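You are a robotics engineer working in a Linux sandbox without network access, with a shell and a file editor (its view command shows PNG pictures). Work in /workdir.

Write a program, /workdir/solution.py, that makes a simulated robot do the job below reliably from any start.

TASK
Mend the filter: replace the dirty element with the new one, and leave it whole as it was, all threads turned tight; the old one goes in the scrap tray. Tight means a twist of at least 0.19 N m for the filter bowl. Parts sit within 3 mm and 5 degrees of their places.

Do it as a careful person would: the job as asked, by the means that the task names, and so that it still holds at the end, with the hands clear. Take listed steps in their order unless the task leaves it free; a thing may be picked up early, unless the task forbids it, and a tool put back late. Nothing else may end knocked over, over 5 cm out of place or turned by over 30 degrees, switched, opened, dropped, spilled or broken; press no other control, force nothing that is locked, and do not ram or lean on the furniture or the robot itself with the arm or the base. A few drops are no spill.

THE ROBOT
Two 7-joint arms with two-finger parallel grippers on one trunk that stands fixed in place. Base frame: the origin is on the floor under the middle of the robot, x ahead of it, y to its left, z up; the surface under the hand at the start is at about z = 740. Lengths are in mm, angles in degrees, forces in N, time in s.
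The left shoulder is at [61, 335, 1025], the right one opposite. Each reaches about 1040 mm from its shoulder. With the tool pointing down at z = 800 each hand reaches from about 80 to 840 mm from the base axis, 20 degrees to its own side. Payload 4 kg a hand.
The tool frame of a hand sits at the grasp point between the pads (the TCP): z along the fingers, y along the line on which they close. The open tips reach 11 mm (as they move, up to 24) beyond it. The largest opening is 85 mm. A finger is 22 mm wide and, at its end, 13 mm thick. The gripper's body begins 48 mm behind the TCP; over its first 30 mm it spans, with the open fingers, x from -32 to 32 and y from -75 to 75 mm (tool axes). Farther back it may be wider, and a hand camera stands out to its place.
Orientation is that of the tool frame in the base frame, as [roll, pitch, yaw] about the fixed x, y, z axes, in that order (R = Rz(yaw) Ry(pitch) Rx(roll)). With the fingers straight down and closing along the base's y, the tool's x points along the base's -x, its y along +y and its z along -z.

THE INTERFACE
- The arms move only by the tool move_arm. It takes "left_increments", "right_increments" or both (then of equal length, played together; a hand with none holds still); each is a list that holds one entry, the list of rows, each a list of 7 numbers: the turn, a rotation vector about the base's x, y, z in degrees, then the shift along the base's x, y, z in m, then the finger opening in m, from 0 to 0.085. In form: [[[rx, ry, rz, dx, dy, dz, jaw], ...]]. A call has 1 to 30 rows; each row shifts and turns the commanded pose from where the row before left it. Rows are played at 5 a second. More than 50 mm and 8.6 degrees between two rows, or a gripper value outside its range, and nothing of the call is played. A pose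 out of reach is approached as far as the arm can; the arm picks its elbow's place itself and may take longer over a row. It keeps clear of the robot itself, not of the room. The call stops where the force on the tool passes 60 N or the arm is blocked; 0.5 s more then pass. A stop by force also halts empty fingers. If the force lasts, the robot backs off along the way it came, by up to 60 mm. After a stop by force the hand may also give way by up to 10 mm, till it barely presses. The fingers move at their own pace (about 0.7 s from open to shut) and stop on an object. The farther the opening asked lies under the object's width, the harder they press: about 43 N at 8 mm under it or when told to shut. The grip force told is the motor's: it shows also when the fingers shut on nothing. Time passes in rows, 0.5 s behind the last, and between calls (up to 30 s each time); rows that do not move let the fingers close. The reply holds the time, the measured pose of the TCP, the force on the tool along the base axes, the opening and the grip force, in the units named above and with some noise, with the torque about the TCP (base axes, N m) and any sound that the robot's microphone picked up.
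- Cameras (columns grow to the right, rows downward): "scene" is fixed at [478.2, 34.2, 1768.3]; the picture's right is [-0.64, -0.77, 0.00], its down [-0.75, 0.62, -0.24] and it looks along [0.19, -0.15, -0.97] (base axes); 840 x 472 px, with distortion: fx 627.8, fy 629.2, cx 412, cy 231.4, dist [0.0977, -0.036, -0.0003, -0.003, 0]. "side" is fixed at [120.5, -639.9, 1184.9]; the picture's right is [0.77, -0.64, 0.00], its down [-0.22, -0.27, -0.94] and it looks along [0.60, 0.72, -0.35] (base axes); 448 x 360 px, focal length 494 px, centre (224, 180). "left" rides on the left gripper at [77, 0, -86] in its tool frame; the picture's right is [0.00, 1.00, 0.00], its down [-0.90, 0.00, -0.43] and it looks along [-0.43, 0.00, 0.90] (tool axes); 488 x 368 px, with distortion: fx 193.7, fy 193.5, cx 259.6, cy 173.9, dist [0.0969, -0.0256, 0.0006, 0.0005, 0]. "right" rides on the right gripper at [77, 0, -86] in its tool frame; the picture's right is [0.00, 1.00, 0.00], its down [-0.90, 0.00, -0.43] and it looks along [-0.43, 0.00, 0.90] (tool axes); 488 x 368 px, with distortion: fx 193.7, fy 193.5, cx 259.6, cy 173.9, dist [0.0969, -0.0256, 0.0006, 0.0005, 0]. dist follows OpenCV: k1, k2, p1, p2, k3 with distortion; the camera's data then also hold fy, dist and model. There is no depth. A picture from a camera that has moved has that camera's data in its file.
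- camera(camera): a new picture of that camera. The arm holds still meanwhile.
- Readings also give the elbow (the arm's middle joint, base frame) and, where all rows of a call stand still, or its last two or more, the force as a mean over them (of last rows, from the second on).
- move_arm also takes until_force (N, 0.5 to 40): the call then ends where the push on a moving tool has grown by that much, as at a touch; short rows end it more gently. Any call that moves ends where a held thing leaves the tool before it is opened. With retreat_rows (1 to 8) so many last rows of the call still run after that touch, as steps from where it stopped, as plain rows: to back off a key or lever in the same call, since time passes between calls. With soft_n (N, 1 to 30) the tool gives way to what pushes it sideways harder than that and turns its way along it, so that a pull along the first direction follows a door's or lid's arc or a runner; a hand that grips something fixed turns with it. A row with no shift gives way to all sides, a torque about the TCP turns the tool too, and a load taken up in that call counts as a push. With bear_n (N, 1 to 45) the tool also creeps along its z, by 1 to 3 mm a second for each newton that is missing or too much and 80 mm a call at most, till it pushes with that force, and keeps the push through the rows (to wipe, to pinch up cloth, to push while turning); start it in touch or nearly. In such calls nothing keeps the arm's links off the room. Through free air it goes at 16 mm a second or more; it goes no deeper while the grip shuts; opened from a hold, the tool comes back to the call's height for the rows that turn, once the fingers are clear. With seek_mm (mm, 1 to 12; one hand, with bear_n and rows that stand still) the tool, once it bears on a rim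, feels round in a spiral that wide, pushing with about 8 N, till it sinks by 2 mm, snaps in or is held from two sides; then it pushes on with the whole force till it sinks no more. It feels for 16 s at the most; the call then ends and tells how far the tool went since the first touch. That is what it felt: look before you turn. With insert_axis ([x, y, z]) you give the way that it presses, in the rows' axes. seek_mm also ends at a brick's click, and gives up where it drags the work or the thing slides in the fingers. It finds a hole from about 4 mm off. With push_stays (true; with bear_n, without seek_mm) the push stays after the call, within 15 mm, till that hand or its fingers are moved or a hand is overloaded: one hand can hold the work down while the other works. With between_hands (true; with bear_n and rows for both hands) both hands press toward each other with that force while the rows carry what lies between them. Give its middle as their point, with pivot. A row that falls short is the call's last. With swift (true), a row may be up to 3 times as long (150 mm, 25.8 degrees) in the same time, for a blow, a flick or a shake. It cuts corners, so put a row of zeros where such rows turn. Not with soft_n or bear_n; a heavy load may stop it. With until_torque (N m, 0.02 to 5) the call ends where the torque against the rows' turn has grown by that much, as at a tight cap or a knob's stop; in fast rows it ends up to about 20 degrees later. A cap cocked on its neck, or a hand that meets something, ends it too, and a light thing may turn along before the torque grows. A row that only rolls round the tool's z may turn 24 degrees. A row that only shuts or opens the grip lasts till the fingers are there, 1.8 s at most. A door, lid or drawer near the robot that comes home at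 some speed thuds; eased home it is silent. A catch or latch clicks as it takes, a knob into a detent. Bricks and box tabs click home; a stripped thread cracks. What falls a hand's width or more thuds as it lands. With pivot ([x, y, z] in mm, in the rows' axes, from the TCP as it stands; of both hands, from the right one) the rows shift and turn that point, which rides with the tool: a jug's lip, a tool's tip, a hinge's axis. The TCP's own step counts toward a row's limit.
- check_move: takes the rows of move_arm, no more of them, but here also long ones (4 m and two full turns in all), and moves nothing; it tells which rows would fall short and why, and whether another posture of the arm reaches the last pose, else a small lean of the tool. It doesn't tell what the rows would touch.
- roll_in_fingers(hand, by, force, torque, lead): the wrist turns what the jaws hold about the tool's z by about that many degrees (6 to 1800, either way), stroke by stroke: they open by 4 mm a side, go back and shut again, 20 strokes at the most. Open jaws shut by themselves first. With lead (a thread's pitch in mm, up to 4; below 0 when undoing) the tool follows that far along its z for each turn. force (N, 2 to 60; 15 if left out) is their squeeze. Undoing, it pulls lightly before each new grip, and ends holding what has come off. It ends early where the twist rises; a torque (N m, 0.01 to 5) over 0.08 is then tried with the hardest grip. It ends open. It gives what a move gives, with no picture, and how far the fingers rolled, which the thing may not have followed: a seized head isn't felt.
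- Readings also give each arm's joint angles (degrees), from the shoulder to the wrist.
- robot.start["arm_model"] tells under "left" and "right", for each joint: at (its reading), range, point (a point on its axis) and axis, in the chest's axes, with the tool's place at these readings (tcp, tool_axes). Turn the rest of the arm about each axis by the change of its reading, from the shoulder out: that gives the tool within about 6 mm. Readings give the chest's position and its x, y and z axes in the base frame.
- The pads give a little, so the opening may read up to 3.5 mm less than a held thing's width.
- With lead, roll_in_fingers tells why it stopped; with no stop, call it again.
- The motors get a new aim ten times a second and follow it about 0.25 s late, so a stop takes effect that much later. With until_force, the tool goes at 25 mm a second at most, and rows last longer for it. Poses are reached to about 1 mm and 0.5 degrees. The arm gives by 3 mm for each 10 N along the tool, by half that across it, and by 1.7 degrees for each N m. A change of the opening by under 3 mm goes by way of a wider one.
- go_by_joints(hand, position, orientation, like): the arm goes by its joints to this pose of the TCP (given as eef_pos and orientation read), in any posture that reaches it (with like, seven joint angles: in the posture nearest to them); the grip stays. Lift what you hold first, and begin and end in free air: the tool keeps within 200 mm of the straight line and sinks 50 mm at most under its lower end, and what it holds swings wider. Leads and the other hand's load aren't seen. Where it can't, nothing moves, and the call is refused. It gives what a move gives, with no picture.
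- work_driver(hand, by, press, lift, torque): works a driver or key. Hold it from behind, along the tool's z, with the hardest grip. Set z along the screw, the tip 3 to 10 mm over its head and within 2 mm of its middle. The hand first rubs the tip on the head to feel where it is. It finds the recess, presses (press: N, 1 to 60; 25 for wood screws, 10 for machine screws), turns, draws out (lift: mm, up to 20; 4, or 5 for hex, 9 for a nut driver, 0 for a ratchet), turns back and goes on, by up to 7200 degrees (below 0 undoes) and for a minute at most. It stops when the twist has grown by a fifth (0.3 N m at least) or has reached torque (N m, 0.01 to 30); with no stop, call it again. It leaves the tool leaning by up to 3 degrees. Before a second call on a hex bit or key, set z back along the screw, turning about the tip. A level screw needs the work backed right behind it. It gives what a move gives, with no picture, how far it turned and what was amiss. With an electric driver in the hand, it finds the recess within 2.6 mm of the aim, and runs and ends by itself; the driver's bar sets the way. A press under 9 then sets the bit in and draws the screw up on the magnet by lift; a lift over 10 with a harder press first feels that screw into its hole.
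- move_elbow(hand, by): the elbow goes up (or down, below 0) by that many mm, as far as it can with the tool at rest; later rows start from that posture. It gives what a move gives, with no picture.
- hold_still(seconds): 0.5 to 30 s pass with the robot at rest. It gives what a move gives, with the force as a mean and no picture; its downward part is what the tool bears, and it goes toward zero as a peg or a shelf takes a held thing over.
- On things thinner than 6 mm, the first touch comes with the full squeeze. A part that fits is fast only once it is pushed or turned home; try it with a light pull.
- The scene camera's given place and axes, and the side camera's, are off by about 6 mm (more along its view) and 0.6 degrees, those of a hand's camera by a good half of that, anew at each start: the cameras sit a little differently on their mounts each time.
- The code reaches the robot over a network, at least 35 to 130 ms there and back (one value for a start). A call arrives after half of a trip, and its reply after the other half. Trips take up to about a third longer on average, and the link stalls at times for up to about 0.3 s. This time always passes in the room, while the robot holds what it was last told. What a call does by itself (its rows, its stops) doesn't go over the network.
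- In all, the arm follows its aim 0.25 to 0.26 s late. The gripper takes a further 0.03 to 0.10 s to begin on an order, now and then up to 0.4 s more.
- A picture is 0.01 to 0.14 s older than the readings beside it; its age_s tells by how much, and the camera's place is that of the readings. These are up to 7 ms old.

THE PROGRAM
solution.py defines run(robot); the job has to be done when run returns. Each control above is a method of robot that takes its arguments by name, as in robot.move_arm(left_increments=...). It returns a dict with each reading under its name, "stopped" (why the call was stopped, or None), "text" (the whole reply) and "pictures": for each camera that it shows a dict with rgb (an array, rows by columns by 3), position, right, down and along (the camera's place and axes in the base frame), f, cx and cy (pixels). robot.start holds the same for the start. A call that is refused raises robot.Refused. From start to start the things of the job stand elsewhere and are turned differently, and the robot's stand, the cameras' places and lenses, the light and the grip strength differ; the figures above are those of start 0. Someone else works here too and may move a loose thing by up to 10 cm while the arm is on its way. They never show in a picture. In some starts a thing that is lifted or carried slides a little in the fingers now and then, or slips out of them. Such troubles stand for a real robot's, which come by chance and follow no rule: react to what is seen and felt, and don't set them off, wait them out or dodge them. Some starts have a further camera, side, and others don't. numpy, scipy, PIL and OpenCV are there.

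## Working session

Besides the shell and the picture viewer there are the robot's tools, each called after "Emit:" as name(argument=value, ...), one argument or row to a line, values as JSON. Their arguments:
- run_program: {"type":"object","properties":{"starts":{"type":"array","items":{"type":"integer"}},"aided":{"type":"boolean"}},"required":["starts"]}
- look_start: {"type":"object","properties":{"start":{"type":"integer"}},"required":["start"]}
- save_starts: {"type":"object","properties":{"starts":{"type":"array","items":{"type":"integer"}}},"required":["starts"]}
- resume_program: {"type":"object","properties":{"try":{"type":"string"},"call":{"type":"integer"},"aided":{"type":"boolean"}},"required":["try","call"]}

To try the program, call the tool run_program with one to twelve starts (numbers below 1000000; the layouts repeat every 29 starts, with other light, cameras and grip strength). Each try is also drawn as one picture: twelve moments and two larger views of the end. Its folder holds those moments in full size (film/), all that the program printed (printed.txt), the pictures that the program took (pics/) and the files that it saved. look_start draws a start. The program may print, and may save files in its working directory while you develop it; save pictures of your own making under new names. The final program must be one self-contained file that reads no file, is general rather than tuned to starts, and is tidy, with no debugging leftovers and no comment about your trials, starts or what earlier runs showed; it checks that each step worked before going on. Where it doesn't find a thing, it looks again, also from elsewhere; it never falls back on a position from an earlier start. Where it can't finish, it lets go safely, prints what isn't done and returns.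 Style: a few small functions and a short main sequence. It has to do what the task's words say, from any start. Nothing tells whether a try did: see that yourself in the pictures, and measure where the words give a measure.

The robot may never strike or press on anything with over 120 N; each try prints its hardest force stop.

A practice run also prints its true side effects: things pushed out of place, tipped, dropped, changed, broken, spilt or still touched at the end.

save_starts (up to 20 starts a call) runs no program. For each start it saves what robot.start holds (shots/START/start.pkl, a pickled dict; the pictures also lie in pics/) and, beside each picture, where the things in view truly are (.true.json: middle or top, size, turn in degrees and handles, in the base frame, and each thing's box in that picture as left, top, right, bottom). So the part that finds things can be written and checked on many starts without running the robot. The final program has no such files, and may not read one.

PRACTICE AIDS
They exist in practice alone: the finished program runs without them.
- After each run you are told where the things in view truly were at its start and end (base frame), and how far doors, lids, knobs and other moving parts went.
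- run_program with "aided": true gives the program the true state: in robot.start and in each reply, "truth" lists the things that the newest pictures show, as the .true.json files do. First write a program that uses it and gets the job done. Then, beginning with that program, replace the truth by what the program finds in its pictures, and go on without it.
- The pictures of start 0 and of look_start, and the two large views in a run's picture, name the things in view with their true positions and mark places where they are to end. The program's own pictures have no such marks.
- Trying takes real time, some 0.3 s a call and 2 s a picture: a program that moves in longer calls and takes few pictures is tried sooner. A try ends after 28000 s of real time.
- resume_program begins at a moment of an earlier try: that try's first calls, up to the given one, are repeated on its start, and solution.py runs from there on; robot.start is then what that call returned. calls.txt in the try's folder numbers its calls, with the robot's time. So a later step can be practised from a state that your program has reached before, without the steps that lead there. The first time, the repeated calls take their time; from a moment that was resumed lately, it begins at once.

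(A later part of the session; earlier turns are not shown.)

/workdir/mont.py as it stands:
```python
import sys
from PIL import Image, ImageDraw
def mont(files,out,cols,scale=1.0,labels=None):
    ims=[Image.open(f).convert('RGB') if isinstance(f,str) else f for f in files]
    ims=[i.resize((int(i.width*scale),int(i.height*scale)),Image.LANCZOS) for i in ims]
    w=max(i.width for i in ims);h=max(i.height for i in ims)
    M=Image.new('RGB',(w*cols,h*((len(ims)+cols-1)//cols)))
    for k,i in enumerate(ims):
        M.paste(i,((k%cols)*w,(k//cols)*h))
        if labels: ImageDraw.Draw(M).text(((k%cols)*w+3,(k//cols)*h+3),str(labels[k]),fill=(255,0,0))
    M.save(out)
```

```bash
cd /workdir && sed -n 1,360p solution.py
```

```text
"""Replace the dirty element of the air filter and screw its bowl back on tight.

Lengths are in mm and angles in degrees, in the base frame unless told otherwise.
"""
import contextlib
import itertools
import operator
from collections import namedtuple

import cv2
import numpy as np
from scipy.optimize import minimize
from scipy.spatial.transform import Rotation

BENCH = 740.0
SEAT = BENCH + 40                    # top of the filter head, where element and bowl sit
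TRAVEL = 900.0                       # an empty hand at this height clears all the parts
AHEAD = np.array([600.0, 0, BENCH])  # middle of the bench area that the hands can reach
UP = np.array([0.0, 0.0, 1.0])
STROKE, PITCH = 225, 2.0             # turn of the wrist per stroke; rise of the bowl per turn
TIGHT, HOME_TORQUE = 0.19, 0.48      # N m: the least twist asked for; the twist to stop at
EASY_TWIST = 95                      # of the wrist: the hand camera stands out sideways
BLOCKED = 60                         # cost of a stance in which the hand hits something
BORDER = 150                         # pixels added round a picture, for parts that reach out of it

Pose = namedtuple("Pose", "foot axis")                        # of a round part; the bowl's foot is its mouth
Stance = namedtuple("Stance", "tcp yaw lean")                 # of a hand; it leans about its closing line
Plan = namedtuple("Plan", "cost arm grip stance place axis")  # to pick a part and put it down
first = operator.itemgetter(0)

# A part is three tubes (from, to, radius, bore): a body between two ends of the part's colour.
Part = namedtuple("Part", "name colour length radius grip_height tubes")
NEW = Part("new element", "blue", 62, 15.5, 42, ((0, 4, 15.5, 0), (4, 58, 14.5, 0), (58, 62, 15.5, 0)))
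DIRTY = NEW._replace(name="dirty element")
BOWL = Part("bowl", "black", 87, 27, 47, ((0, 17, 27, 21.2), (17, 69, 22, 0), (69.5, 87, 18, 0)))


class Trouble(Exception):
    """A step did not go as planned."""


class Lost(Trouble):
    """A part shows in none of the views."""


class OutOfReach(Trouble):
    """The arm cannot follow the way it was given."""


# ---------------------------------------------------------------- geometry

def unit(vector):
    return np.asarray(vector, float) / np.linalg.norm(vector)


def ramp(value, zero, one):
    return np.clip((value - zero) / (one - zero), 0, 1).astype(np.float32)


def heading(angle):
    return np.array([np.cos(np.radians(angle)), np.sin(np.radians(angle)), 0.0])


def bearing(vector):
    return np.degrees(np.arctan2(vector[1], vector[0]))


def nearest_turn(angle, to):
    return angle + 360 * round((to - angle) / 360)


def apart(a, b):
    """Level distance between points."""
    return np.linalg.norm((a - b)[..., :2], axis=-1)


def at_height(point, z):
    return np.array([point[0], point[1], z], float)


def box(*spans):
    return np.array(list(itertools.product(*spans)), float)


def middle(part, pose):
    return pose.foot + pose.axis * part.length / 2


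def half_height(part, axis):
    return part.length / 2 * abs(axis[2]) + part.radius * np.hypot(*axis[:2])


def resting(part, point, axis):
    """The pose of the part when it stands or lies on the point."""
    return Pose(point + half_height(part, axis) * UP - part.length / 2 * axis, axis)


def clearance(points, rods):
    """Distance of each point from the nearest of the rods (end, end, radius, top) on the bench."""
    start, end, radius, top = (np.array(column) for column in zip(*rods))
    offset, line = points[:, None, :2] - start[:, :2], (end - start)[:, :2]
    share = np.clip((offset * line).sum(-1) / ((line ** 2).sum(-1) + 1e-6), 0, 1)
    return np.maximum(apart(offset, share[..., None] * line) - radius, points[:, 2:] - top).min(1)


def hand_points(opening):
    """Points all through the fingers, body, camera and wrist of a hand, in tool axes."""
    half = opening / 2
    blocks = [((-32, 32), (-75, 75), (-80, -48)),
              ((40, 100), (-22, 22), (-110, -75)),
              ((-48, 48), (-40, 40), (-260, -110))]
    for side in (1, -1):
        blocks += [((-11, 11), (side * half, side * (half + 13)), (-5, 22)),
                   ((-19, 19), (side * (half + 4), side * (half + 33)), (-40, -18))]
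    return np.vstack([box(*(np.linspace(a, b, 2 + int(abs(b - a) / 21)) for a, b in block)) for block in blocks])


def square_to(axis):
    """Two directions square to the axis and to each other."""
    across = unit(np.cross(axis, [0.31, 0.57, 0.07]))
    return np.array([across, np.cross(axis, across)])


def tilt(pose):
    return np.degrees(np.arccos(np.clip(pose.axis[2], -1, 1)))


def tool_axes(yaw, lean):
    """Rotation matrix of a hand whose fingers point down, leaning towards heading(yaw)."""
    side = heading(yaw + 90)
    fingers = heading(yaw) * np.sin(np.radians(lean)) - UP * np.cos(np.radians(lean))
    return np.column_stack([np.cross(side, fingers), side, fingers])


def grips(part, pose):
    """Ways to hold a part that stands, lies or is upside down, as its poses in tool axes."""
    if tilt(pose) < 40:
        leans, beyond = (0, 15, 25, 35, -15, -25), 0
    elif tilt(pose) < 140:
        leans, beyond = (-90, -75, -65, -55, 25, 35, 45, 90), 28 - part.radius
    else:
        leans, beyond = (-155, -145, -135, 125), 13
    axes = [tool_axes(0, lean).T @ UP for lean in leans]
    return [Pose([0, 0, beyond] - part.grip_height * axis, axis) for axis in axes]


def turned(rotation_vector):
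    return Rotation.from_rotvec(rotation_vector, degrees=True).as_matrix()


def turn_between(a, b):
    return Rotation.from_matrix(b @ a.T).as_rotvec(degrees=True)


# ---------------------------------------------------------------- seeing

class View:
    """A picture sorted into colour masks, against which models of the parts are matched."""

    def __init__(self, picture, around, shift=0, gripper=()):
        self.picture = picture
        self.eye = np.array(picture["position"], float) + shift
        self.axes = np.array([picture[key] for key in ("right", "down", "along")], float)
        self.close = bool(gripper)
        rgb = np.pad(picture["rgb"].astype(np.float32), ((BORDER,), (BORDER,), (0,))) + 1
        self.unhidden = np.pad(np.ones(picture["rgb"].shape[:2], np.float32), BORDER)
        for corners in gripper:
            cv2.fillConvexPoly(self.unhidden, cv2.convexHull(self.project(corners).astype(np.int32)), 0)
        bench = self.plan(rgb * self.unhidden[..., None], at_height(around, BENCH), 180)[0].reshape(-1, 3)
        bench = bench[bench.min(1) > np.maximum(0.6 * bench.max(1), 30)]
        red, green, blue = cv2.split(rgb / np.median(bench if len(bench) else rgb[self.unhidden > 0], axis=0))
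        warmth = (red - blue) / (red + blue)
        self.light = np.maximum(np.maximum(red, green), blue)
        self.masks = {"blue": ramp(-warmth, 0.08, 0.19) * ramp(blue, 0.12, 0.2),
                      "brown": ramp(warmth, 0.08, 0.2) * ramp(red, 0.05, 0.1),
                      "yellow": ramp(warmth, 0.25, 0.4) * ramp(red, 0.4, 0.6)}
        black = 0.55
        if self.close:  # the gripper shows how light black looks in this view
            inside = np.s_[BORDER:-BORDER, BORDER:-BORDER]
            black = 0.3 + 0.6 * min(0.5, np.median(self.light[inside][self.unhidden[inside] == 0]))
        self.masks["black"] = ramp(self.light, black + 0.16, black) * (1 - self.masks["blue"] - self.masks["brown"])

    def project(self, points):
        lens = self.picture
        local = (points - self.eye) @ self.axes.T
        xy = local[..., :2] / np.maximum(local[..., 2:], 10)
        r2 = np.minimum((xy ** 2).sum(-1, keepdims=True), 3)
        xy = xy * (1 + lens["dist"][0] * r2 + lens["dist"][1] * r2 ** 2)
        return xy * [lens["f"], lens["fy"]] + [lens["cx"], lens["cy"]] + BORDER

    def plan(self, image, centre, span):
        """The image as it falls on the level square round centre, 2 mm a cell, and the cells."""
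        steps = np.arange(-span, span + 1, 2.0)
        cells = centre + np.stack(np.meshgrid(steps, steps, [0], indexing="ij"), -1)[:, :, 0]
        return cv2.remap(image, self.project(cells).astype(np.float32), None, cv2.INTER_LINEAR), cells

    def draw(self, part, pose):
        """The window that the part fills, each tube's share of its pixels, and the pixels near it."""
        angles = np.radians(np.arange(0, 360, 15))
        ring = np.column_stack([np.cos(angles), np.sin(angles)]) @ square_to(pose.axis)
        tubes = np.array(part.tubes, float)
        rims = self.project(pose.foot + tubes[:, None, :2, None, None] * pose.axis
                            + tubes[:, 2:, None, None, None] * ring)
        margin = 0.55 * part.radius * self.picture["f"] / np.linalg.norm(middle(part, pose) - self.eye)
        size = np.array(self.light.shape[::-1])
        low = np.clip(rims.min((0, 1, 2, 3)) - margin, 0, size - 2).astype(int)
        high = np.clip(rims.max((0, 1, 2, 3)) + margin + 2, low + 2, size).astype(int)
        rims = np.round(16 * (3 * (rims - low) + 1)).astype(np.int32)
        drawing = np.zeros(3 * (high - low)[::-1], np.uint8)
        level = (self.eye - pose.foot) @ pose.axis
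        depth = np.maximum(tubes[:, 0] - level, level - tubes[:, 1])
        depth[1] += 1000 * (part is BOWL)  # its body is clear and hides nothing
        for i in np.argsort(-depth):
            cv2.fillConvexPoly(drawing, cv2.convexHull(rims[i, 0].reshape(-1, 2)), int(i) + 1, shift=4)
            if tubes[i, 3]:
                area, bore = cv2.intersectConvexConvex(*(cv2.convexHull(r).astype(np.float32) for r in rims[i, 1]))
                if area > 0:
                    cv2.fillConvexPoly(drawing, bore.astype(np.int32), 2, shift=4)
        shares = [cv2.resize(np.float32(drawing == tube), tuple(high - low), interpolation=cv2.INTER_AREA)
                  for tube in (1, 2, 3)]
        gap = cv2.distanceTransform(np.uint8(drawing[1::3, 1::3] == 0), cv2.DIST_L2, 3)
        return np.s_[low[1]:high[1], low[0]:high[0]], shares, ramp(gap, margin, margin / 2)

    def match(self, part, pose, held=False):
        """Overlap, from 0 to 1, of the part's ends in this pose with what is seen of its colour."""
        window, (foot, body, head), near = self.draw(part, pose)
        seen, ends = self.masks[part.colour][window], foot + head
        weight = self.unhidden[window] if part is BOWL else 1  # the gripper is black too
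        stray = np.maximum(seen - ends, 0) * near * (1 - 0.9 * body * (part is BOWL))
        hits = [(np.minimum(seen, end) * weight).sum() for end in (foot, head)]
        expected = max((ends * weight).sum(), (0.5 if held else 0.9) * ends.sum(), 20)
        overlap = sum(hits) / (expected + (stray * weight).sum())
        if held or part is not BOWL and tilt(pose) == 0:
            return overlap
        return overlap * (0.4 + min(0.55, (hits[0] + 1) / (foot.sum() + 1), (hits[1] + 1) / (head.sum() + 1)))

    def fit(self, part, pose_at, unknowns, rounds=1, held=False):
        """Best (match, pose) among the poses pose_at(x) for x near zero."""
        x = np.zeros(unknowns)
        for _ in range(rounds):
            simplex = x - np.copysign(4, x) * np.eye(unknowns + 1, unknowns)
            best = minimize(lambda x: -self.match(part, pose_at(x), held), x, bounds=[(-15, 15)] * unknowns,
                            method="Nelder-Mead", options={"initial_simplex": simplex, "xatol": 0.15, "fatol": 1})
            x = best.x
        return -best.fun, pose_at(x)

    def search(self, part, around, span, support):
        """(match, pose) of each way that the part can rest on the support, at each blob of its colour."""
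        image, cells = self.plan(self.masks[part.colour] * self.unhidden, at_height(around, support + 40), span)
        blobs = cv2.GaussianBlur(image, (0, 0), 4.5) - cv2.GaussianBlur(image, (0, 0), 13)
        peaks = (blobs == cv2.dilate(blobs, np.ones((11, 11)))) & (blobs > 0.04)
        top = np.mean(part.tubes[-1][:2])
        for peak in cells[peaks][np.argsort(-blobs[peaks])][:14]:
            ray = (peak - self.eye) / (peak - self.eye)[2]
            yield self.fit(part, lambda x: Pose(peak + ray * (top - 40) + [*x, -top], UP), 2)
            if part is BOWL:
                yield self.fit(part, lambda x: Pose(peak + ray * (part.length - top - 40) + [*x, top], -UP), 2)

            def lying(x, angle):
                axis = heading(angle + 2 * x[2])
                return Pose(peak + ray * (part.radius - 40) + [*x[:2], 0] - top * axis, axis)
            angle = max(range(0, 360, 15), key=lambda a: self.match(part, lying([0, 0, 0], a)))
            yield self.fit(part, lambda x: lying(x, angle), 3)

    def follow(self, part, before, hand_axes):
        """(match, pose) of a held part that may have slid from its pose before."""
        def slid(x, drop):
            return Pose(before.foot + hand_axes @ (x * np.array([1, 0.3, 1])) - drop * UP, before.axis)
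        guess = max(range(0, 48, 4), key=lambda drop: self.match(part, slid(0, drop), held=True))
        return max((self.fit(part, lambda x: slid(x, drop), 3, rounds=2, held=True) for drop in {0, guess}), key=first)

    def kinship(self, part, pose):
        """How well the pleats' colour suits this element, from 0 to 1; a half if they are hidden."""
        if part is BOWL:
            return 1
        window, (_, pleats, _), _ = self.draw(part, pose)
        pleats = pleats * self.unhidden[window]
        brown = ((self.masks["brown"][window] * pleats).sum() + 3) / (pleats.sum() + 6)
        return brown if part is DIRTY else 1 - brown

    def filter_head(self):
        """Foot of the bowl that stands between two brass fittings, and their line; or two Nones."""
        head, best = (None, None), 0.6
        for score, pose in self.search(BOWL, AHEAD, 350, SEAT):
            brass, cells = self.plan(self.masks["yellow"], pose.foot - 20 * UP, 64)
            brass = cv2.blur(brass, (5, 5))
            opposed = np.minimum(brass, brass[::-1, ::-1]) * (apart(cells, pose.foot) > 44)
            if score > best and tilt(pose) < 1 and opposed.max() > 0.15:
                fitting = cells.reshape(-1, 3)[opposed.argmax()]
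                head, best = (pose.foot, heading(bearing(fitting - pose.foot))), score
        return head

    def tray_rim(self, around):
        """The yellow tray's rim as (middle, size, angle), or None."""
        yellow, cells = self.plan(self.masks["yellow"], at_height(around, BENCH + 35), 400)
        yellow = cv2.morphologyEx(np.uint8(yellow > 0.5), cv2.MORPH_OPEN, np.ones((7, 7)))
        outlines = cv2.findContours(yellow, cv2.RETR_EXTERNAL, cv2.CHAIN_APPROX_SIMPLE)[0]
        if not outlines or max(map(cv2.contourArea, outlines)) < 1500:
            return None
        columns, rows = max(outlines, key=cv2.contourArea)[:, 0].T
        return cv2.minAreaRect(np.float32(cells[rows, columns, :2]))

    def bare_bench(self, around):
        """Cells of the bench beside a point, and their distance from any edge or thing."""
        light, cells = self.plan(self.light, at_height(around, BENCH), 380)
        contrast = cv2.morphologyEx(cv2.GaussianBlur(light, (0, 0), 1.2), cv2.MORPH_GRADIENT, np.ones((3, 3)))
        room = 2 * cv2.distanceTransform(np.uint8((contrast < 0.07) & (abs(light - 1) < 0.4)), cv2.DIST_L2, 5)
        cells, room = cells[::5, ::5], room[::5, ::5]
        beside = (abs(cells[..., 0] - around[0] + 30) <= 70) & (apart(cells, around) < 330)
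        return cells[beside], room[beside]


# ---------------------------------------------------------------- moving

class Arm:
    """One arm. Its twist is the yaw counted from the way it reaches out, towards its own side."""

    def __init__(self, robot, side):
        self.robot, self.side, self.reply = robot, side, robot.start
        self.sign = 1 if side == "left" else -1
        self.shoulder = np.array([61.0, 335.0 * self.sign, 1025.0])
        self.lane = (-300, 355) if side == "left" else (-600, 110)  # clear of the wall and the other hand
        self.rest = np.array([415.0, 300, 1010] if side == "left" else [390.0, -500, 1010])
        self.failed = []  # stances that did not work out
        self.jaw = 85
        self.grip = None    # pose of the held part, in tool axes
        self.origin = None  # stance in which it was taken
        self.camera_shift = np.zeros(3)
        self.parked = False
        self.short = False  # whether the last move fell short of its aim
        self.aim, self.aim_axes = self.tcp, self.axes

    def read(self, name):
        return np.array(self.reply[f"{self.side}_{name}"], float)

    @property
    def tcp(self):
        return self.read("eef_pos")

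    @property
    def axes(self):
        return Rotation.from_euler("xyz", self.read("orientation"), degrees=True).as_matrix()

    @property
    def yaw(self):
        """Yaw with its whole turns, as the wrist is wound."""
        wound = self.yaw_for(self.tcp, 180 - self.read("joint angles")[6])
        return nearest_turn(bearing(self.aim_axes[:, 1]) - 90, wound)

    @property
    def lean(self):
        fingers = self.aim_axes[:, 2]
        return np.degrees(np.arctan2(fingers @ heading(self.yaw), -fingers[2]))

    @property
    def stance(self):
        return Stance(self.tcp, self.yaw, self.lean)

    @property
    def held(self):
```

```bash
cd /workdir && sed -n 360,720p solution.py
```

```text
    def held(self):
        return Pose(self.tcp + self.axes @ self.grip.foot, self.axes @ self.grip.axis)

    def yaw_for(self, point, twist):
        return bearing(point - self.shoulder) + self.sign * twist

    def play(self, turns, shift, rests, **options):
        """Play one row per turn, sharing out the shift; returns why it was stopped, if it was."""
        rows = [[*turn, *(shift / len(turns) / 1000), self.jaw / 1000] for turn in turns]
        rows += [[0] * 6 + [self.jaw / 1000]] * rests
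        self.parked = False
        for start in range(0, len(rows), 30):
            chunk = np.array(rows[start:start + 30], float)
            self.reply = self.robot.move_arm(**{f"{self.side}_increments": [chunk.tolist()]}, **options)
            stopped = self.reply["stopped"]
            self.short = "out of reach" in self.reply["text"] or "blocked" in str(stopped)
            for row in chunk:
                self.aim, self.aim_axes = self.aim + 1000 * row[3:6], turned(row[:3]) @ self.aim_axes
            if stopped or self.short or "bear_n" in options:
                self.aim, self.aim_axes = self.tcp, self.axes
            if self.grip is not None and self.read("grip_width") < 20:
                self.grip = None
                raise Trouble("the part slipped out of the fingers")
            if stopped or self.short:
                break
        return stopped

    def move(self, rise=0.0, turn=0.0, step=25.0, turn_step=22.5, rests=1, **options):
        """Rise and turn about the fingers (anticlockwise from above) from where the hand is."""
        count = int(max(1, np.ceil(abs(rise) / step), np.ceil(abs(turn) / turn_step)))
        return self.play([-self.aim_axes[:, 2] * turn / count] * count, rise * UP, rests, **options)

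    def feel(self, rise, force=4):
        """Rise or sink slowly; true if something was met on the way."""
        return bool(self.move(rise, step=4, rests=0, until_force=force))

    def rise_to(self, height):
        if self.tcp[2] < height - 3:
            self.move(height - self.tcp[2])

    def set_jaw(self, opening):
        self.jaw = opening
        self.move()

    def glide(self, stance, step):
        """One straight move to the stance, in legs short enough to keep the elbow in its lane."""
        start, end = np.array([self.yaw, self.lean]), np.array([stance.yaw, stance.lean])
        shift = stance.tcp - self.aim
        skew = turn_between(self.aim_axes, tool_axes(*start))
        angle = np.linalg.norm(end - start) + np.linalg.norm(skew)
        count = int(np.ceil(max(1, np.linalg.norm(shift) / step, angle / 7.5)))
        way = [turned((share - 1) * skew) @ tool_axes(*(start + share * (end - start)))
               for share in np.linspace(0, 1, count + 1)]
        turns = [turn_between(a, b) for a, b in zip(way, way[1:])]
        while turns:
            room = self.lane[1] - self.read("elbow")[1]
            if room < -15:
                self.raise_elbow()
            rows = min(len(turns), 2 + int(max(room, 0) / 30))
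            leg, turns = turns[:rows], turns[rows:]
            stopped = self.play(leg, shift * rows / count, rests=0 if turns else 2)
            if self.short or stopped and "left the tool" in stopped:
                return
            if stopped:
                raise Trouble(stopped)

    def go(self, stance, step=40.0, within=2.5):
        """Go straight to the stance, correcting until the readings agree with it."""
        for _ in range(4):
            self.glide(stance, step)
            miss = self.tcp - stance.tcp
            askew = np.linalg.norm(turn_between(self.axes, tool_axes(stance.yaw, stance.lean)))
            if np.linalg.norm(miss[:2]) < within and abs(miss[2]) < max(within, 2.5) and askew < 1.2:
                return
            if self.short:
                break
            if np.linalg.norm(self.aim - stance.tcp) < 0.01:
                self.aim = self.aim + miss * (1 if np.linalg.norm(miss) > 2.5 else 0.5)
                self.aim_axes = self.axes if askew > 1.2 else self.aim_axes
        if np.linalg.norm(miss) > max(within, 4) or askew > 3:
            self.failed.append(stance)
            raise OutOfReach("the hand cannot get there")

    def cross(self, stance, **pace):
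        """Go to a stance above the parts; a wide or hard turn is made where the arm has room."""
        strains = [self.strain(Stance(*(a + share * (b - a) for a, b in zip(self.stance, stance))))
                   for share in np.linspace(0, 1, 7)]
        if abs(stance.yaw - self.yaw) < 100 and max(strains) < max(strains[0], strains[-1]) + 35:
            try:
                return self.go(stance, **pace)
            except OutOfReach:
                self.failed.pop()
        self.rise_to(TRAVEL)
        place = np.array([450.0, 150.0 * self.sign, max(self.tcp[2], stance.tcp[2])])
        self.glide(Stance(place, self.yaw, 0), 30)
        self.glide(Stance(place, stance.yaw, 0), 30)
        self.raise_elbow()
        self.go(stance._replace(tcp=at_height(stance.tcp, place[2])), **pace)

    def raise_elbow(self):
        self.reply = self.robot.move_elbow(hand=self.side, by=200)
        self.aim, self.aim_axes = self.tcp, self.axes

    def travel(self, stance):
        """Bring the hand to the stance, passing above all the parts."""
        if apart(self.tcp, stance.tcp) > 15 or abs(self.yaw - stance.yaw) + abs(self.lean - stance.lean) > 15:
            self.rise_to(TRAVEL)
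            self.cross(stance._replace(tcp=at_height(stance.tcp, max(stance.tcp[2], TRAVEL))), within=6)
        if np.linalg.norm(self.tcp - stance.tcp) > 6:
            self.go(stance, step=20, within=6)

    def park(self):
        if not self.parked:
            self.travel(Stance(self.rest, self.yaw_for(self.rest, EASY_TWIST), 0))
            self.parked = True

    def let_go(self):
        """Set down whatever is held where it was taken from, then release it."""
        if self.grip is not None:
            with contextlib.suppress(Trouble):
                if apart(self.tcp, self.origin.tcp) > 6:
                    self.rise_to(TRAVEL)
                    self.cross(self.origin._replace(tcp=at_height(self.origin.tcp, self.tcp[2])), step=20, within=1)
            self.grip = None
            self.feel(BENCH + 20 - self.tcp[2])
        self.release()

    def release(self):
        """Free the fingers, back off upwards and open wide."""
        self.grip = None
        if self.jaw == 0 and self.read("grip_width") > 3:
            self.set_jaw(min(85, self.read("grip_width") + 22))
        self.rise_to(min(self.tcp[2] + 100, TRAVEL))
        self.set_jaw(85)

    def view(self):
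        half = self.read("grip_width") / 2
        gripper = [box((-20, 20), (-45, 45), (-75, -54))]
        for side in (1, -1):
            gripper += [box((-12, 12), side * np.array([half - 1, half + 17]), (-20, 26 - half ** 2 / 150)),
                        box((-19, 19), side * np.array([half + 4, 80]), (-60, -12))]
        picture = self.robot.camera(camera=self.side)["pictures"][self.side]
        return View(picture, self.tcp, self.axes @ self.camera_shift,
                    [self.tcp + corners @ self.axes.T for corners in gripper])

    def watch(self, part):
        """Look how the held part sits in the fingers now; returns the view."""
        for _ in range(3):
            view, axes = self.view(), self.axes
            score, pose = view.follow(part, self.held, axes)
            if score > 0.5:
                foot = axes.T @ (pose.foot - self.tcp) * [1, 0, 1]  # the fingers centre it
                self.grip = self.grip._replace(foot=foot)
                return view
            turn = np.copysign(40, self.yaw_for(self.tcp, 180) - self.yaw)  # out of any glare
            self.glide(Stance(self.aim, self.yaw + turn, self.lean), 30)
        raise Trouble(f"the {part.name} is not seen in the fingers")

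    def stances(self, grip, pose):
        """The stances in which a part held in this grip has this pose."""
        lean = np.degrees(np.arctan2(-grip.axis[0], -grip.axis[2]))
        if abs(pose.axis[2]) > 0.98:
            lean = nearest_turn(lean + 180 * (pose.axis[2] < 0), 0)
            options = [(self.yaw_for(pose.foot, twist), lean) for twist in range(35, 300, 15)]
        else:
            options = [(nearest_turn(bearing(way * pose.axis), self.yaw_for(pose.foot, 180)), lean - way * tilt(pose))
                       for way in (1, -1)]
        return [Stance(pose.foot - tool_axes(yaw, lean) @ grip.foot, yaw, lean) for yaw, lean in options]

    def strain(self, stance):
        """Cost of how far the stance lies outside the arm's easy range, and of its earlier failures."""
        axes, worst = tool_axes(stance.yaw, stance.lean), 0
        for tcp in (stance.tcp, at_height(stance.tcp, TRAVEL + 3)):
            wrist = tcp - 310 * axes[:, 2] - self.shoulder
            reach, out = np.linalg.norm(wrist), heading(bearing(wrist))
            elbow = np.arccos(np.clip((314 ** 2 + reach ** 2 - 421 ** 2) / (628 * reach), -1, 1))
            pitch = np.arcsin(wrist[2] / reach) - elbow
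            forearm, under = np.cos(pitch) * out + np.sin(pitch) * UP, np.sin(pitch) * out - np.cos(pitch) * UP
            hinge = np.cross(forearm, axes[:, 2])
            twist = self.sign * np.degrees(np.arctan2(-hinge @ axes[:, 0], hinge @ axes[:, 1]))
            twist = nearest_turn(twist, self.sign * (stance.yaw - self.yaw_for(tcp, 0)))
            sideways = np.array([tcp[1], wrist[1] + self.shoulder[1]])
            upper_arm = np.degrees(np.arcsin((wrist[2] - 314 * forearm[2]) / 421))
            worst = max(worst, reach - 724, 380 - reach, upper_arm - 80, abs(twist - 180) - 152,
                        self.lane[0] - sideways.min(), sideways.max() - self.lane[1],
                        100 * (0.15 - under @ axes[:, 2]), 100 * (-0.35 - forearm @ axes[:, 2]))
        return 3 * worst + 30 * sum(apart(stance.tcp, old.tcp) < 25 and abs(stance.yaw - old.yaw) < 20
                                    and abs(stance.lean - old.lean) < 12 for old in self.failed)


# ---------------------------------------------------------------- the job

class Job:
    def __init__(self, robot):
        self.robot = robot
        self.arms = [Arm(robot, "left"), Arm(robot, "right")]
        self.arm = self.arms[0]        # the arm at work
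        self.turner = None             # the arm that turns the bowl
        self.seat = self.pipe = None   # the filter's seat and the line of its fittings
        self.tray = self.bench = None
        self.poses = {}                # where each part was last seen
        self.mirages = []              # sightings that a close look did not bear out

    def use(self, arm):
        for other in self.arms:
            if other is not arm:
                other.park()
        self.arm = arm
        return arm

    # ------------------------------------------------------------ finding

    def overviews(self):
        """Views of the bench: from the scene camera, round the filter, from the hands, and all once more."""
        left, right = self.arms
        tour = [(self.turner, at_height(self.seat, TRAVEL), twist) for twist in (50, 140, 230) if self.turner]
        tour += [(arm, np.array([500.0, y, 1020]), 45) for arm, y in ((left, 150), (right, -100), (right, -320))]
        for turn in (0, 45):
            for arm in self.arms:
                arm.park()
            yield View(self.robot.camera(camera="scene")["pictures"]["scene"], AHEAD)
            for arm, place, twist in tour:
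                with contextlib.suppress(OutOfReach):
                    self.use(arm).travel(Stance(place, arm.yaw_for(place, twist + turn), 0))
                yield arm.view()

    def survey(self):
        """Find the filter, the tray, the new element and the bare bench."""
        for view in self.overviews():
            if self.seat is None:
                self.seat, self.pipe = view.filter_head()
            if self.seat is not None:
                self.bench = self.bench or view.bare_bench(self.seat)
                self.tray = self.tray or view.tray_rim(self.seat)
                self.poses[BOWL] = self.poses[DIRTY] = Pose(self.seat, UP)
                self.poses[NEW] = self.poses.get(NEW) or self.spot(view, NEW, self.seat, 420)
                if self.tray and self.poses[NEW]:
                    return
        raise Trouble("the filter, the tray and the new element are not all in sight")

    def belief(self, view, part, score, pose):
        """The score of a match, lowered where the part cannot be so or it looks like the other element."""
        centre = middle(part, pose)
        ground = SEAT if apart(centre, self.seat) < 45 else BENCH
        twin = part is not BOWL and self.poses.get(NEW if part is DIRTY else DIRTY)
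        behind = centre[0] - self.seat[0]  # the leaflet there shows pictures of the parts
        if (not -8 < centre[2] - half_height(part, pose.axis) - ground < 40 or not -200 < behind < 300
                or twin and np.linalg.norm(centre - middle(part, twin)) < 22):
            return 0, pose
        doubts = 2 * (behind > 170) + sum(apart(centre, point) < 30 for point in self.mirages)
        return score * ramp(view.kinship(part, pose), 0.1, 0.55) * 0.91 ** doubts, pose

    def spot(self, view, part, around, span):
        """The part's pose in this view, on the filter or near the given point, or None."""
        fits = [*view.search(part, around, span, BENCH)]
        fits += [view.fit(part, lambda x: Pose(self.seat + rise * UP + x, UP), 3, rounds=2) for rise in (0, 25)]
        if part is not BOWL:
            fits += view.search(part, self.seat, 50, SEAT)
        score, pose = max((self.belief(view, part, *fit) for fit in fits), key=first)

        def propped(x):
            axis = turned(3 * x[3:] @ square_to(pose.axis)) @ pose.axis
            return Pose(middle(part, pose) + 2 * x[:3] - axis * part.length / 2, axis)
        if view.close and 0.3 < score < 0.75:
            free = self.belief(view, part, *view.fit(part, propped, 5, rounds=4))
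            if free[0] > max(0.7, score + 0.12):
                score, pose = free
        return pose if score > 0.6 else None

    def find(self, part):
        """Where the part was last seen, else where it shows in the overviews."""
        if not self.poses[part]:
            sightings = (self.spot(view, part, self.seat, 420) for view in self.overviews())
            self.poses[part] = next(filter(None, sightings), None)
        if not self.poses[part]:
            raise Lost(f"the {part.name} is not in sight")
        return self.poses[part]

    def look_again(self, part, around):
        self.poses[part] = self.spot(self.arm.view(), part, around, 170)
        return self.poses[part]

    # ------------------------------------------------------------ places to put a part

    def on_filter(self, part, arm, view=None):
        return self.seat

    def in_tray(self, part, arm, view=None):
        self.tray = view and view.tray_rim(self.seat) or self.tray
        return at_height(self.tray[0], BENCH + 4)

    def in_the_open(self, part, arm, view=None):
        """A place on the bench beside the filter, in reach and with room all round."""
        if view and part is not NEW and self.poses[NEW]:
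            self.poses[NEW] = self.spot(view, NEW, self.poses[NEW].foot, 130) or self.poses[NEW]
        cells, room = self.bench
        room = np.minimum(room, clearance(cells, self.obstacles(part)))
        too_far = np.maximum(apart(cells, arm.shoulder) - 690, 0)
        return cells[np.argmax(np.minimum(room, 120) - 0.2 * apart(cells, self.seat) - 3 * too_far)]

    def obstacles(self, but):
        """Rods (end, end, radius, top) that cover the filter head, the tray and the other parts."""
        seat, pipe, side = self.seat, self.pipe, np.cross(UP, self.pipe)
        rods = [(seat, seat, 22, SEAT + 10),                          # thread
                (seat, seat, 7, SEAT + 29),                           # spigot
                (seat - 62 * pipe, seat + 62 * pipe, 7, SEAT - 12),   # fittings
                (seat - 20 * side, seat + 20 * side, 38, BENCH + 4)]  # flanges
        rods += [(seat + s * side - 36 * pipe, seat + s * side + 36 * pipe, 9, SEAT) for s in range(-30, 31, 15)]
        floor, rim = at_height(self.tray[0], 0), [at_height(corner, 0) for corner in cv2.boxPoints(self.tray)]
        rods += [(floor, floor, 60, BENCH)] + [(rim[i - 1], rim[i], 4, BENCH + 35) for i in range(4)]
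        return rods + [(pose.foot, pose.foot + part.length * pose.axis, part.radius,
                        middle(part, pose)[2] + half_height(part, pose.axis))
                       for part, pose in self.poses.items() if pose and part is not but]

    # ------------------------------------------------------------ planning

    def cost(self, arm, stance, hand, rods):
        """How hard and cramped the stance is for the arm."""
        points = stance.tcp + hand @ tool_axes(stance.yaw, stance.lean).T
        gap = clearance(points, rods).min()
        leaflet = points[:, 0] - self.seat[0] - 110 - 0.4 * (points[:, 2] - BENCH)  # it leans away behind the filter
        return (arm.strain(stance) + BLOCKED * (gap < 1.5) + max(0, 10 - gap) + 0.1 * abs(stance.lean)
                + 10 * max(0, BENCH + 1 - points[:, 2].min()) + 0.3 * max(0, leaflet.max()))

    def best_stance(self, arm, part, grip, pose):
        """(cost, stance) of the best way to hold the part in this grip at this pose."""
        hand, rods = hand_points(2 * part.radius + 18), self.obstacles(part)
        handy = arm.yaw if arm.grip else arm.yaw_for(pose.foot, EASY_TWIST)
        return min(((self.cost(arm, stance, hand, rods) + 0.005 * abs(stance.yaw - handy), stance)
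                    for stance in arm.stances(grip, pose)), key=first)

    def goals(self, part, arm, place):
        """(place, axis) for the part's next move, and a second best to move it on from."""
        if tilt(self.poses[part]) < 40:
            return [(place, UP), (self.in_the_open, UP)]
        across = heading(arm.yaw_for(self.in_the_open(part, arm), 90))
        return [(place, across) if part is DIRTY else (self.in_the_open, UP), (self.in_the_open, across)]

    def plans(self, part, arm, place):
        """(total cost, plan) for each grip that the arm can take on the part, and each goal."""
        pose = self.poses[part]
        either_end = tilt(pose) >= 40 and part is not BOWL
        ends = [pose, Pose(pose.foot + part.length * pose.axis, -pose.axis)] if either_end else [pose]
        goals = [(goal, resting(part, goal(part, arm), axis)) for goal, axis in self.goals(part, arm, place)]
        for grip in grips(part, pose):
            cost, stance = min((self.best_stance(arm, part, grip, end) for end in ends), key=first)
            for rank, (goal, there) in enumerate(goals):
                total = cost + self.best_stance(arm, part, grip, there)[0] + 40 * rank + (arm is not self.arm)
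                yield total, Plan(cost, arm, grip, stance, goal, there.axis)

    def plan(self, part, place, arms):
        """The best way for one of the arms to pick the part and take it towards its place."""
        return min((option for arm in arms for option in self.plans(part, arm, place)), key=first)[1]

    def carrying_height(self, part, point):
        """The least height at which the held part safely clears all that is on its way to the point."""
        way = np.linspace(at_height(self.arm.tcp, 0), at_height(point, 0), 30)
        sweep = part.radius + 35 if tilt(self.arm.held) < 40 else np.inf
        tops = [rod[3] for rod in self.obstacles(part) if clearance(way, [rod]).min() < sweep]
        return max([BENCH + 20] + tops) + 16
```

```bash
cd /workdir && sed -n 720,1043p solution.py
```

```text
    def end_grips(self, part):
        """A plan for each way to take a lying element by its ends and lay it in the open."""
        pose, hand, rods = self.poses[part], hand_points(part.length + 18), self.obstacles(part)
        grip = Pose(np.array([0, -part.length / 2, 12]), np.array([0.0, 1.0, 0.0]))
        for arm, turn, lean in itertools.product(self.arms, (90, 270), (0, 20, -20, 35, -35)):
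            yaw = nearest_turn(bearing(pose.axis) + turn, arm.yaw_for(pose.foot, 180))
            stance = Stance(middle(part, pose) - grip.foot[2] * tool_axes(yaw, lean)[:, 2], yaw, lean)
            yield Plan(self.cost(arm, stance, hand, rods), arm, grip, stance, self.in_the_open, pose.axis)

    def pushes(self, part):
        """(cost, arm, stance, direction) of each way to push a lying part along its length."""
        pose, rods = self.poses[part], self.obstacles(part)
        centre, walls = middle(part, pose), [rod for rod in rods if rod[3] > BENCH + 8]
        for arm, way, turn in itertools.product(self.arms, (0, 180), (0, 90, 180, 270)):
            angle = bearing(pose.axis) + way
            push = heading(angle)
            start = at_height(centre - (part.length / 2 + 22) * push, BENCH + 31)
            stance = Stance(start, nearest_turn(angle + turn, arm.yaw_for(start, 170)), 0)
            ahead = at_height(centre, BENCH + 8) + np.outer([20, 45, 70], push) + part.length / 2 * push
            cost = sum(self.cost(arm, stance._replace(tcp=start + far * push), hand_points(0), rods)
                       for far in (0, 0, 35, 70))
            yield cost - np.minimum(clearance(ahead, walls), 40).sum(), arm, stance, push

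    # ------------------------------------------------------------ handling

    def hover(self, arm, part, stance):
        pose = self.poses[part]
        top = middle(part, pose)[2] + half_height(part, pose.axis)
        arm.jaw = 85
        self.use(arm).travel(stance._replace(tcp=at_height(stance.tcp, max(top + 45, SEAT + 82))))

    def approach(self, part, place):
        """Hover over the part until a close look agrees with the last one; returns the plan for it."""
        for looks in range(8):
            guess = self.find(part)
            plan = self.plan(part, place, self.arms)
            with contextlib.suppress(OutOfReach):
                self.hover(plan.arm, part, plan.stance)
            pose = self.look_again(part, guess.foot)
            if not pose:
                plan.arm.failed.append(plan.stance)
                self.mirages.append(middle(part, guess))
            elif np.linalg.norm(middle(part, pose) - middle(part, guess)) < 15 and abs(pose.axis @ guess.axis) > 0.97:
                closer = self.plan(part, place, [plan.arm])
                if abs(closer.stance.lean - plan.stance.lean) < 15 or closer.cost > BLOCKED or looks > 1:
                    self.mirages.clear()
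                    return closer
        raise Lost(f"the {part.name} is not found at rest")

    def reach_down(self, arm, stance, opening):
        """Line the hand up over the stance and sink to it by touch."""
        above = stance._replace(tcp=at_height(stance.tcp, arm.tcp[2]))
        arm.travel(above)
        arm.jaw = opening
        arm.go(above, within=1.5)
        if arm.feel(stance.tcp[2] - arm.tcp[2]) and arm.tcp[2] > stance.tcp[2] + 4:
            arm.failed.append(stance)
            raise Trouble("the fingers met something on their way down")

    def pick(self, part, plan):
        arm, width = plan.arm, part.length if plan.grip.axis[1] > 0.9 else 2 * part.radius
        self.reach_down(arm, plan.stance, width + 18)
        arm.set_jaw(0)
        if abs(arm.read("grip_width") - width + 1) > 5:
            arm.failed.append(plan.stance)
            raise Trouble(f"the fingers missed the {part.name}")
        arm.grip, arm.origin = plan.grip, arm.stance
        if arm.feel(8, force=12):
            raise Trouble(f"the {part.name} does not lift")

    def lift(self, part, height):
        """Raise the held part above this height, watching that it comes along."""
        arm = self.arm
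        for _ in range(3):
            arm.move(max(0, height + part.grip_height - arm.tcp[2], height - arm.held.foot[2]), step=15, rests=2)
            arm.watch(part)
            if arm.grip.foot @ -arm.grip.axis > part.grip_height + 22:
                raise Trouble(f"the {part.name} hangs by its tip")
            if arm.held.foot[2] > height - 4:
                return

    def carry(self, part, place, axis):
        """Take the held part over the others and line it up above its place; returns its pose to be."""
        arm, point = self.arm, place(part, self.arm)
        wished, enough = (1.5, 5) if place == self.on_filter else (25, 30)
        clear = self.carrying_height(part, point)
        self.lift(part, clear)
        for _ in range(5):
            stance = self.best_stance(arm, part, arm.grip, resting(part, point, axis))[1]
            with contextlib.suppress(OutOfReach):
                arm.cross(stance._replace(tcp=stance.tcp + (clear - point[2]) * UP), step=20, within=1)
            point = place(part, arm, arm.watch(part))
            goal = resting(part, point, axis)
            if apart(arm.held.foot, goal.foot) < wished and arm.held.axis @ axis > 0.997:
                break
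        if apart(arm.held.foot, goal.foot) > enough or arm.held.axis @ axis < 0.98:
            raise Trouble(f"the {part.name} cannot be held over its place")
        return goal

    def is_down(self, part, goal):
        """Whether the held part, which has met something, is as low as its goal."""
        if self.arm.held.foot[2] > goal.foot[2] + 20:
            self.arm.watch(part)  # it may have slid in the fingers
        return self.arm.held.foot[2] <= goal.foot[2] + 20

    def put(self, part, place, axis):
        """Carry the held part to its place, lower it by touch and let go; returns how it is seen then."""
        arm, goal = self.arm, self.carry(part, place, axis)
        arm.feel(goal.foot[2] - arm.held.foot[2] - 20)
        if place == self.on_filter and not self.is_down(part, goal):
            arm.move(rests=3, bear_n=8, seek_mm=7, insert_axis=[0, 0, -1])
        if not self.is_down(part, goal):
            cells, room = self.bench
            room[apart(cells, goal.foot) < 60] = 0
            raise Trouble(f"something is in the way of the {part.name}")
        arm.release()
        seen = self.look_again(part, goal.foot)
        self.poses[part] = seen or goal
        return seen

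    def fetch(self, part, plan):
        """Take a lying element by its ends and lay it down in the open."""
        arm, point = plan.arm, plan.place(part, plan.arm)
        self.hover(arm, part, plan.stance)
        self.pick(part, plan)
        arm.travel(Stance(at_height(point, TRAVEL), arm.yaw_for(point, 180), 0))
        arm.feel(BENCH + 20 - arm.tcp[2])
        arm.release()

    def nudge(self, part):
        """Slide a lying part along its length."""
        _, arm, stance, push = min(self.pushes(part), key=first)
        self.hover(arm, part, stance)
        self.reach_down(arm, stance, 0)
        arm.play(np.zeros((16, 3)), 70 * push, rests=0, until_force=6)
        arm.play(np.zeros((1, 3)), -8 * push, rests=1)
        arm.release()

    def free(self, part, plan):
        """Move a lying part out from where the planned grip has no room; true if it was moved."""
        pose = self.poses[part]
        if tilt(pose) < 40:
            return False
        by_ends = part is not BOWL and min(self.end_grips(part), key=first)
        if (by_ends and by_ends.cost < min(plan.cost - 10, BLOCKED)
                and apart(middle(part, pose), self.in_the_open(part, by_ends.arm)) > 40):
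            self.fetch(part, by_ends)
        elif plan.cost > BLOCKED:
            self.nudge(part)
        else:
            return False
        self.look_again(part, self.arm.tcp)
        return True

    def bring(self, part, place, done):
        """Get the part to its place until done(pose) is seen to hold, whatever slips or is moved."""
        why, set_down = f"the {part.name} does not stay in its place", True
        for _ in range(14):
            try:
                if part is BOWL and place != self.on_filter and apart(self.find(part).foot, self.seat) < 6:
                    self.unscrew()
                    pose = self.put(part, place, UP)
                else:
                    plan = self.approach(part, place)
                    if done(self.poses[part]) and (set_down or plan.cost > BLOCKED / 2):
                        return
                    if self.free(part, plan):
                        continue
                    self.pick(part, plan)
                    set_down = part is BOWL  # an element that only fell into place is set down anew
                    pose = self.put(part, plan.place, plan.axis)
                set_down = True
                if pose and done(pose):
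                    return
            except Lost:
                raise
            except Trouble as trouble:
                why = trouble
                self.arm.let_go()
                self.look_again(part, self.arm.tcp)
        raise Trouble(why)

    # ------------------------------------------------------------ the thread

    def stroke_ends(self):
        return sorted(self.turner.yaw_for(self.seat, twist) for twist in (50, 50 + STROKE))

    def grasp_bowl(self, yaw):
        """Shut the fingers on the bowl where it stands on the filter."""
        arm = self.use(self.turner)
        stance = Stance(self.seat + (BOWL.grip_height + 4) * UP, yaw, 0)
        if np.linalg.norm(arm.tcp - stance.tcp) > 15:
            above = Stance(at_height(self.seat, TRAVEL - 4), arm.yaw_for(self.seat, EASY_TWIST), 0)
            arm.jaw = 75
            arm.travel(above)
            arm.raise_elbow()
            arm.go(above)
            if arm.feel(stance.tcp[2] - arm.tcp[2]):
                raise Trouble("the fingers met something above the bowl")
        arm.set_jaw(68)
        arm.move(turn=yaw - arm.yaw, rests=0)
        arm.go(stance, within=1)
        arm.set_jaw(0)
        if abs(arm.read("grip_width") - 51) > 5:
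            raise Trouble("the fingers missed the bowl")
        return arm

    def find_axis(self):
        """Feel the filter's axis by gripping the bowl crosswise, and set both hand cameras by it."""
        self.turner = min(self.arms, key=lambda arm: apart(arm.shoulder, self.seat))
        sightings = []
        for arm in sorted(self.arms, key=lambda arm: arm is self.turner):
            self.hover(arm, BOWL, self.plan(BOWL, self.on_filter, [arm]).stance)
            view = arm.view()
            score, pose = view.fit(BOWL, lambda x: Pose(self.seat + [*(2 * x), 0], UP), 2, rounds=2)
            self.seat = pose.foot
            score, pose = view.fit(BOWL, lambda x: Pose(self.seat + x, UP), 3, rounds=2)
            if score < 0.65:
                raise Trouble("the bowl is not seen from close by")
            sightings.append((arm, arm.axes, pose.foot))
        for _ in range(3):
            before = self.seat
            for turn in (90, 0):
                arm = self.grasp_bowl(self.stroke_ends()[0] + turn)
                across = arm.axes[:, 1]
                self.seat = at_height(self.seat + (arm.tcp - self.seat) @ across * across, SEAT)
            if apart(self.seat, before) < 3:
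                break
        for arm, axes, seen in sightings:
            arm.camera_shift = axes.T @ (self.seat - seen)
        self.poses[BOWL] = self.poses[DIRTY] = Pose(self.seat, UP)

    def unscrew(self):
        """Turn the bowl anticlockwise until a light pull lifts it; ends holding it."""
        for _ in range(9):
            arm = self.grasp_bowl(self.stroke_ends()[0])
            if arm.move(PITCH * STROKE / 360, STROKE):
                raise Trouble("the bowl does not turn")
            height = arm.tcp[2]
            arm.feel(9, force=6)
            if arm.tcp[2] > height + 5:
                arm.grip, arm.origin = Pose(np.array([0.0, 0.0, BOWL.grip_height]), -UP), arm.stance
                return
        raise Trouble("the bowl does not come off")

    def screw_down(self):
        """Turn the bowl clockwise until it stops, then tighten; true if it went far and is tight."""
        start = self.stroke_ends()[1]
        self.grasp_bowl(start - 90)
        angle = 0
        for stroke in range(9):
            arm = self.grasp_bowl(start)
            if stroke == 0:
                arm.feel(-8)
                arm.move(-1.5, rests=0)
            stopped = arm.move(-PITCH * STROKE / 360, -STROKE, turn_step=15, rests=0, until_torque=0.2)
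            angle += start - arm.yaw
            if stopped:
                break
        tight = angle > 720 and self.tighten(start - STROKE - 20)
        arm.release()
        return tight

    def tighten(self, last_yaw):
        """Turn the gripped bowl on in small steps until it is hard home; true if it is tight."""
        arm, torque = self.turner, 0
        for _ in range(30):
            arm.move(turn=-1.5, rests=2)
            torque = max(torque, arm.read("moment")[2])
            if torque > HOME_TORQUE or arm.yaw < last_yaw:
                break
        return torque > 1.4 * TIGHT

    # ------------------------------------------------------------ the steps

    def take_bowl_off(self):
        def set_aside(pose):
            room = clearance(pose.foot[None], self.obstacles(BOWL))[0]
            return tilt(pose) < 12 and pose.foot[2] < BENCH + 8 and room > 45
        self.bring(BOWL, self.in_the_open, set_aside)

    def scrap_dirty_element(self):
        def scrapped(pose):
            centre = middle(DIRTY, pose)
            inside = cv2.pointPolygonTest(cv2.boxPoints(self.tray), tuple(centre[:2]), True)
            return inside > 12 and centre[2] < BENCH + 43
        self.bring(DIRTY, self.in_tray, scrapped)

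    def seat_new_element(self):
        self.bring(NEW, self.on_filter, lambda pose: tilt(pose) < 12 and np.linalg.norm(pose.foot - self.seat) < 8)

    def put_bowl_on(self):
        def on_thread(pose):
            return tilt(pose) < 12 and apart(pose.foot, self.seat) < 6 and pose.foot[2] < SEAT + 18
        for attempt in range(3):
            if attempt:
                self.take_bowl_off()
                self.seat_new_element()
            self.bring(BOWL, self.on_filter, on_thread)
            if self.screw_down():
                return
        raise Trouble("the bowl does not screw down tight")

    def clear_hands(self):
        """Set down what is held and draw both hands back, as far as they can go."""
        for arm in self.arms:
            with contextlib.suppress(Trouble, self.robot.Refused):
                if not arm.parked:
                    arm.let_go()
                    arm.park()


def run(robot):
    job = Job(robot)
    steps = [job.survey, job.find_axis, job.take_bowl_off, job.scrap_dirty_element,
             job.seat_new_element, job.put_bowl_on]
    try:
        while steps:
            steps[0]()
            steps.pop(0)
    except (Trouble, robot.Refused) as trouble:
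        print(f"Not done: {', '.join(step.__name__.replace('_', ' ') for step in steps)} ({trouble})")
    job.clear_hands()
```

```bash
cd /workdir && cat sheet.py; for s in 224 228 231 232 233 234 235; do echo "== $s"; ls runs/031_start$s/pics | grep png | grep -v ^000 | tr '\n' ' '; echo; done; ls runs/031_start233
```

```text
import sys,glob,os
from PIL import Image
from mont import mont
fs=[f for f in sorted(glob.glob(sys.argv[1]+'/pics/*.png')) if not os.path.basename(f).startswith('000')]
if len(sys.argv)>2 and sys.argv[2]!='all': fs=fs[slice(*eval(sys.argv[2]))]
ims=[Image.open(f).convert('RGB') for f in fs]
ims=[i if i.width<600 else i.resize((488,274)) for i in ims]
mont(ims,sys.argv[5] if len(sys.argv)>5 else 'v/a.png',int(sys.argv[3]) if len(sys.argv)>3 else 4,float(sys.argv[4]) if len(sys.argv)>4 else 0.8,[os.path.basename(f)[:-4] for f in fs])
== 224
015_scene.png 021_left.png 027_right.png 098_right.png 101_right.png 107_right.png 120_left.png 127_left.png 134_left.png 140_left.png 148_right.png 155_right.png 157_right.png 163_right.png 166_right.png 173_right.png 175_right.png 181_right.png 
== 228
014_scene.png 017_right.png 026_left.png 090_left.png 093_left.png 100_left.png 111_left.png 118_left.png 123_left.png 128_left.png 134_left.png 139_left.png 146_left.png 148_left.png 154_left.png 157_left.png 164_left.png 168_left.png 173_left.png 
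== 231
015_scene.png 020_left.png 025_right.png 090_right.png 095_right.png 101_right.png 110_left.png 118_left.png 121_left.png 127_left.png 134_right.png 141_right.png 144_right.png 147_right.png 152_right.png 156_right.png 164_right.png 167_right.png 173_right.png 
== 232
015_scene.png 021_left.png 028_right.png 088_right.png 091_right.png 097_right.png 107_left.png 114_left.png 117_left.png 123_left.png 132_right.png 140_right.png 142_right.png 144_right.png 150_right.png 153_right.png 160_right.png 163_right.png 168_right.png 
== 233
015_scene.png 023_left.png 029_right.png 096_right.png 099_right.png 105_right.png 115_left.png 123_left.png 127_left.png 133_left.png 142_right.png 147_right.png 155_right.png 158_right.png 164_right.png 167_right.png 174_right.png 176_right.png 180_right.png 185_right.png 
== 234
014_scene.png 020_left.png 028_right.png 097_right.png 099_right.png 105_right.png 118_left.png 126_left.png 131_left.png 137_left.png 148_right.png 156_right.png 161_right.png 166_right.png 170_right.png 173_scene.png 176_right.png 183_right.png 187_right.png 192_right.png 
== 235
021_scene.png 024_right.png 031_left.png 101_left.png 103_left.png 110_left.png 121_left.png 128_left.png 131_left.png 137_left.png 142_left.png 149_left.png 151_left.png 156_left.png 160_left.png 165_scene.png 171_left.png 178_left.png 182_left.png 188_left.png 
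calls.txt
film
film.png
pics
printed.txt
solution.py
```

```bash
cd /workdir && python3 sheet.py runs/031_start233 "(2,40)" 6 0.55 v/a.png && python3 sheet.py runs/031_start234 "(2,40)" 6 0.55 v/b.png && python3 sheet.py runs/031_start235 "(2,40)" 6 0.55 v/c.png
```

```text
(no output)
```

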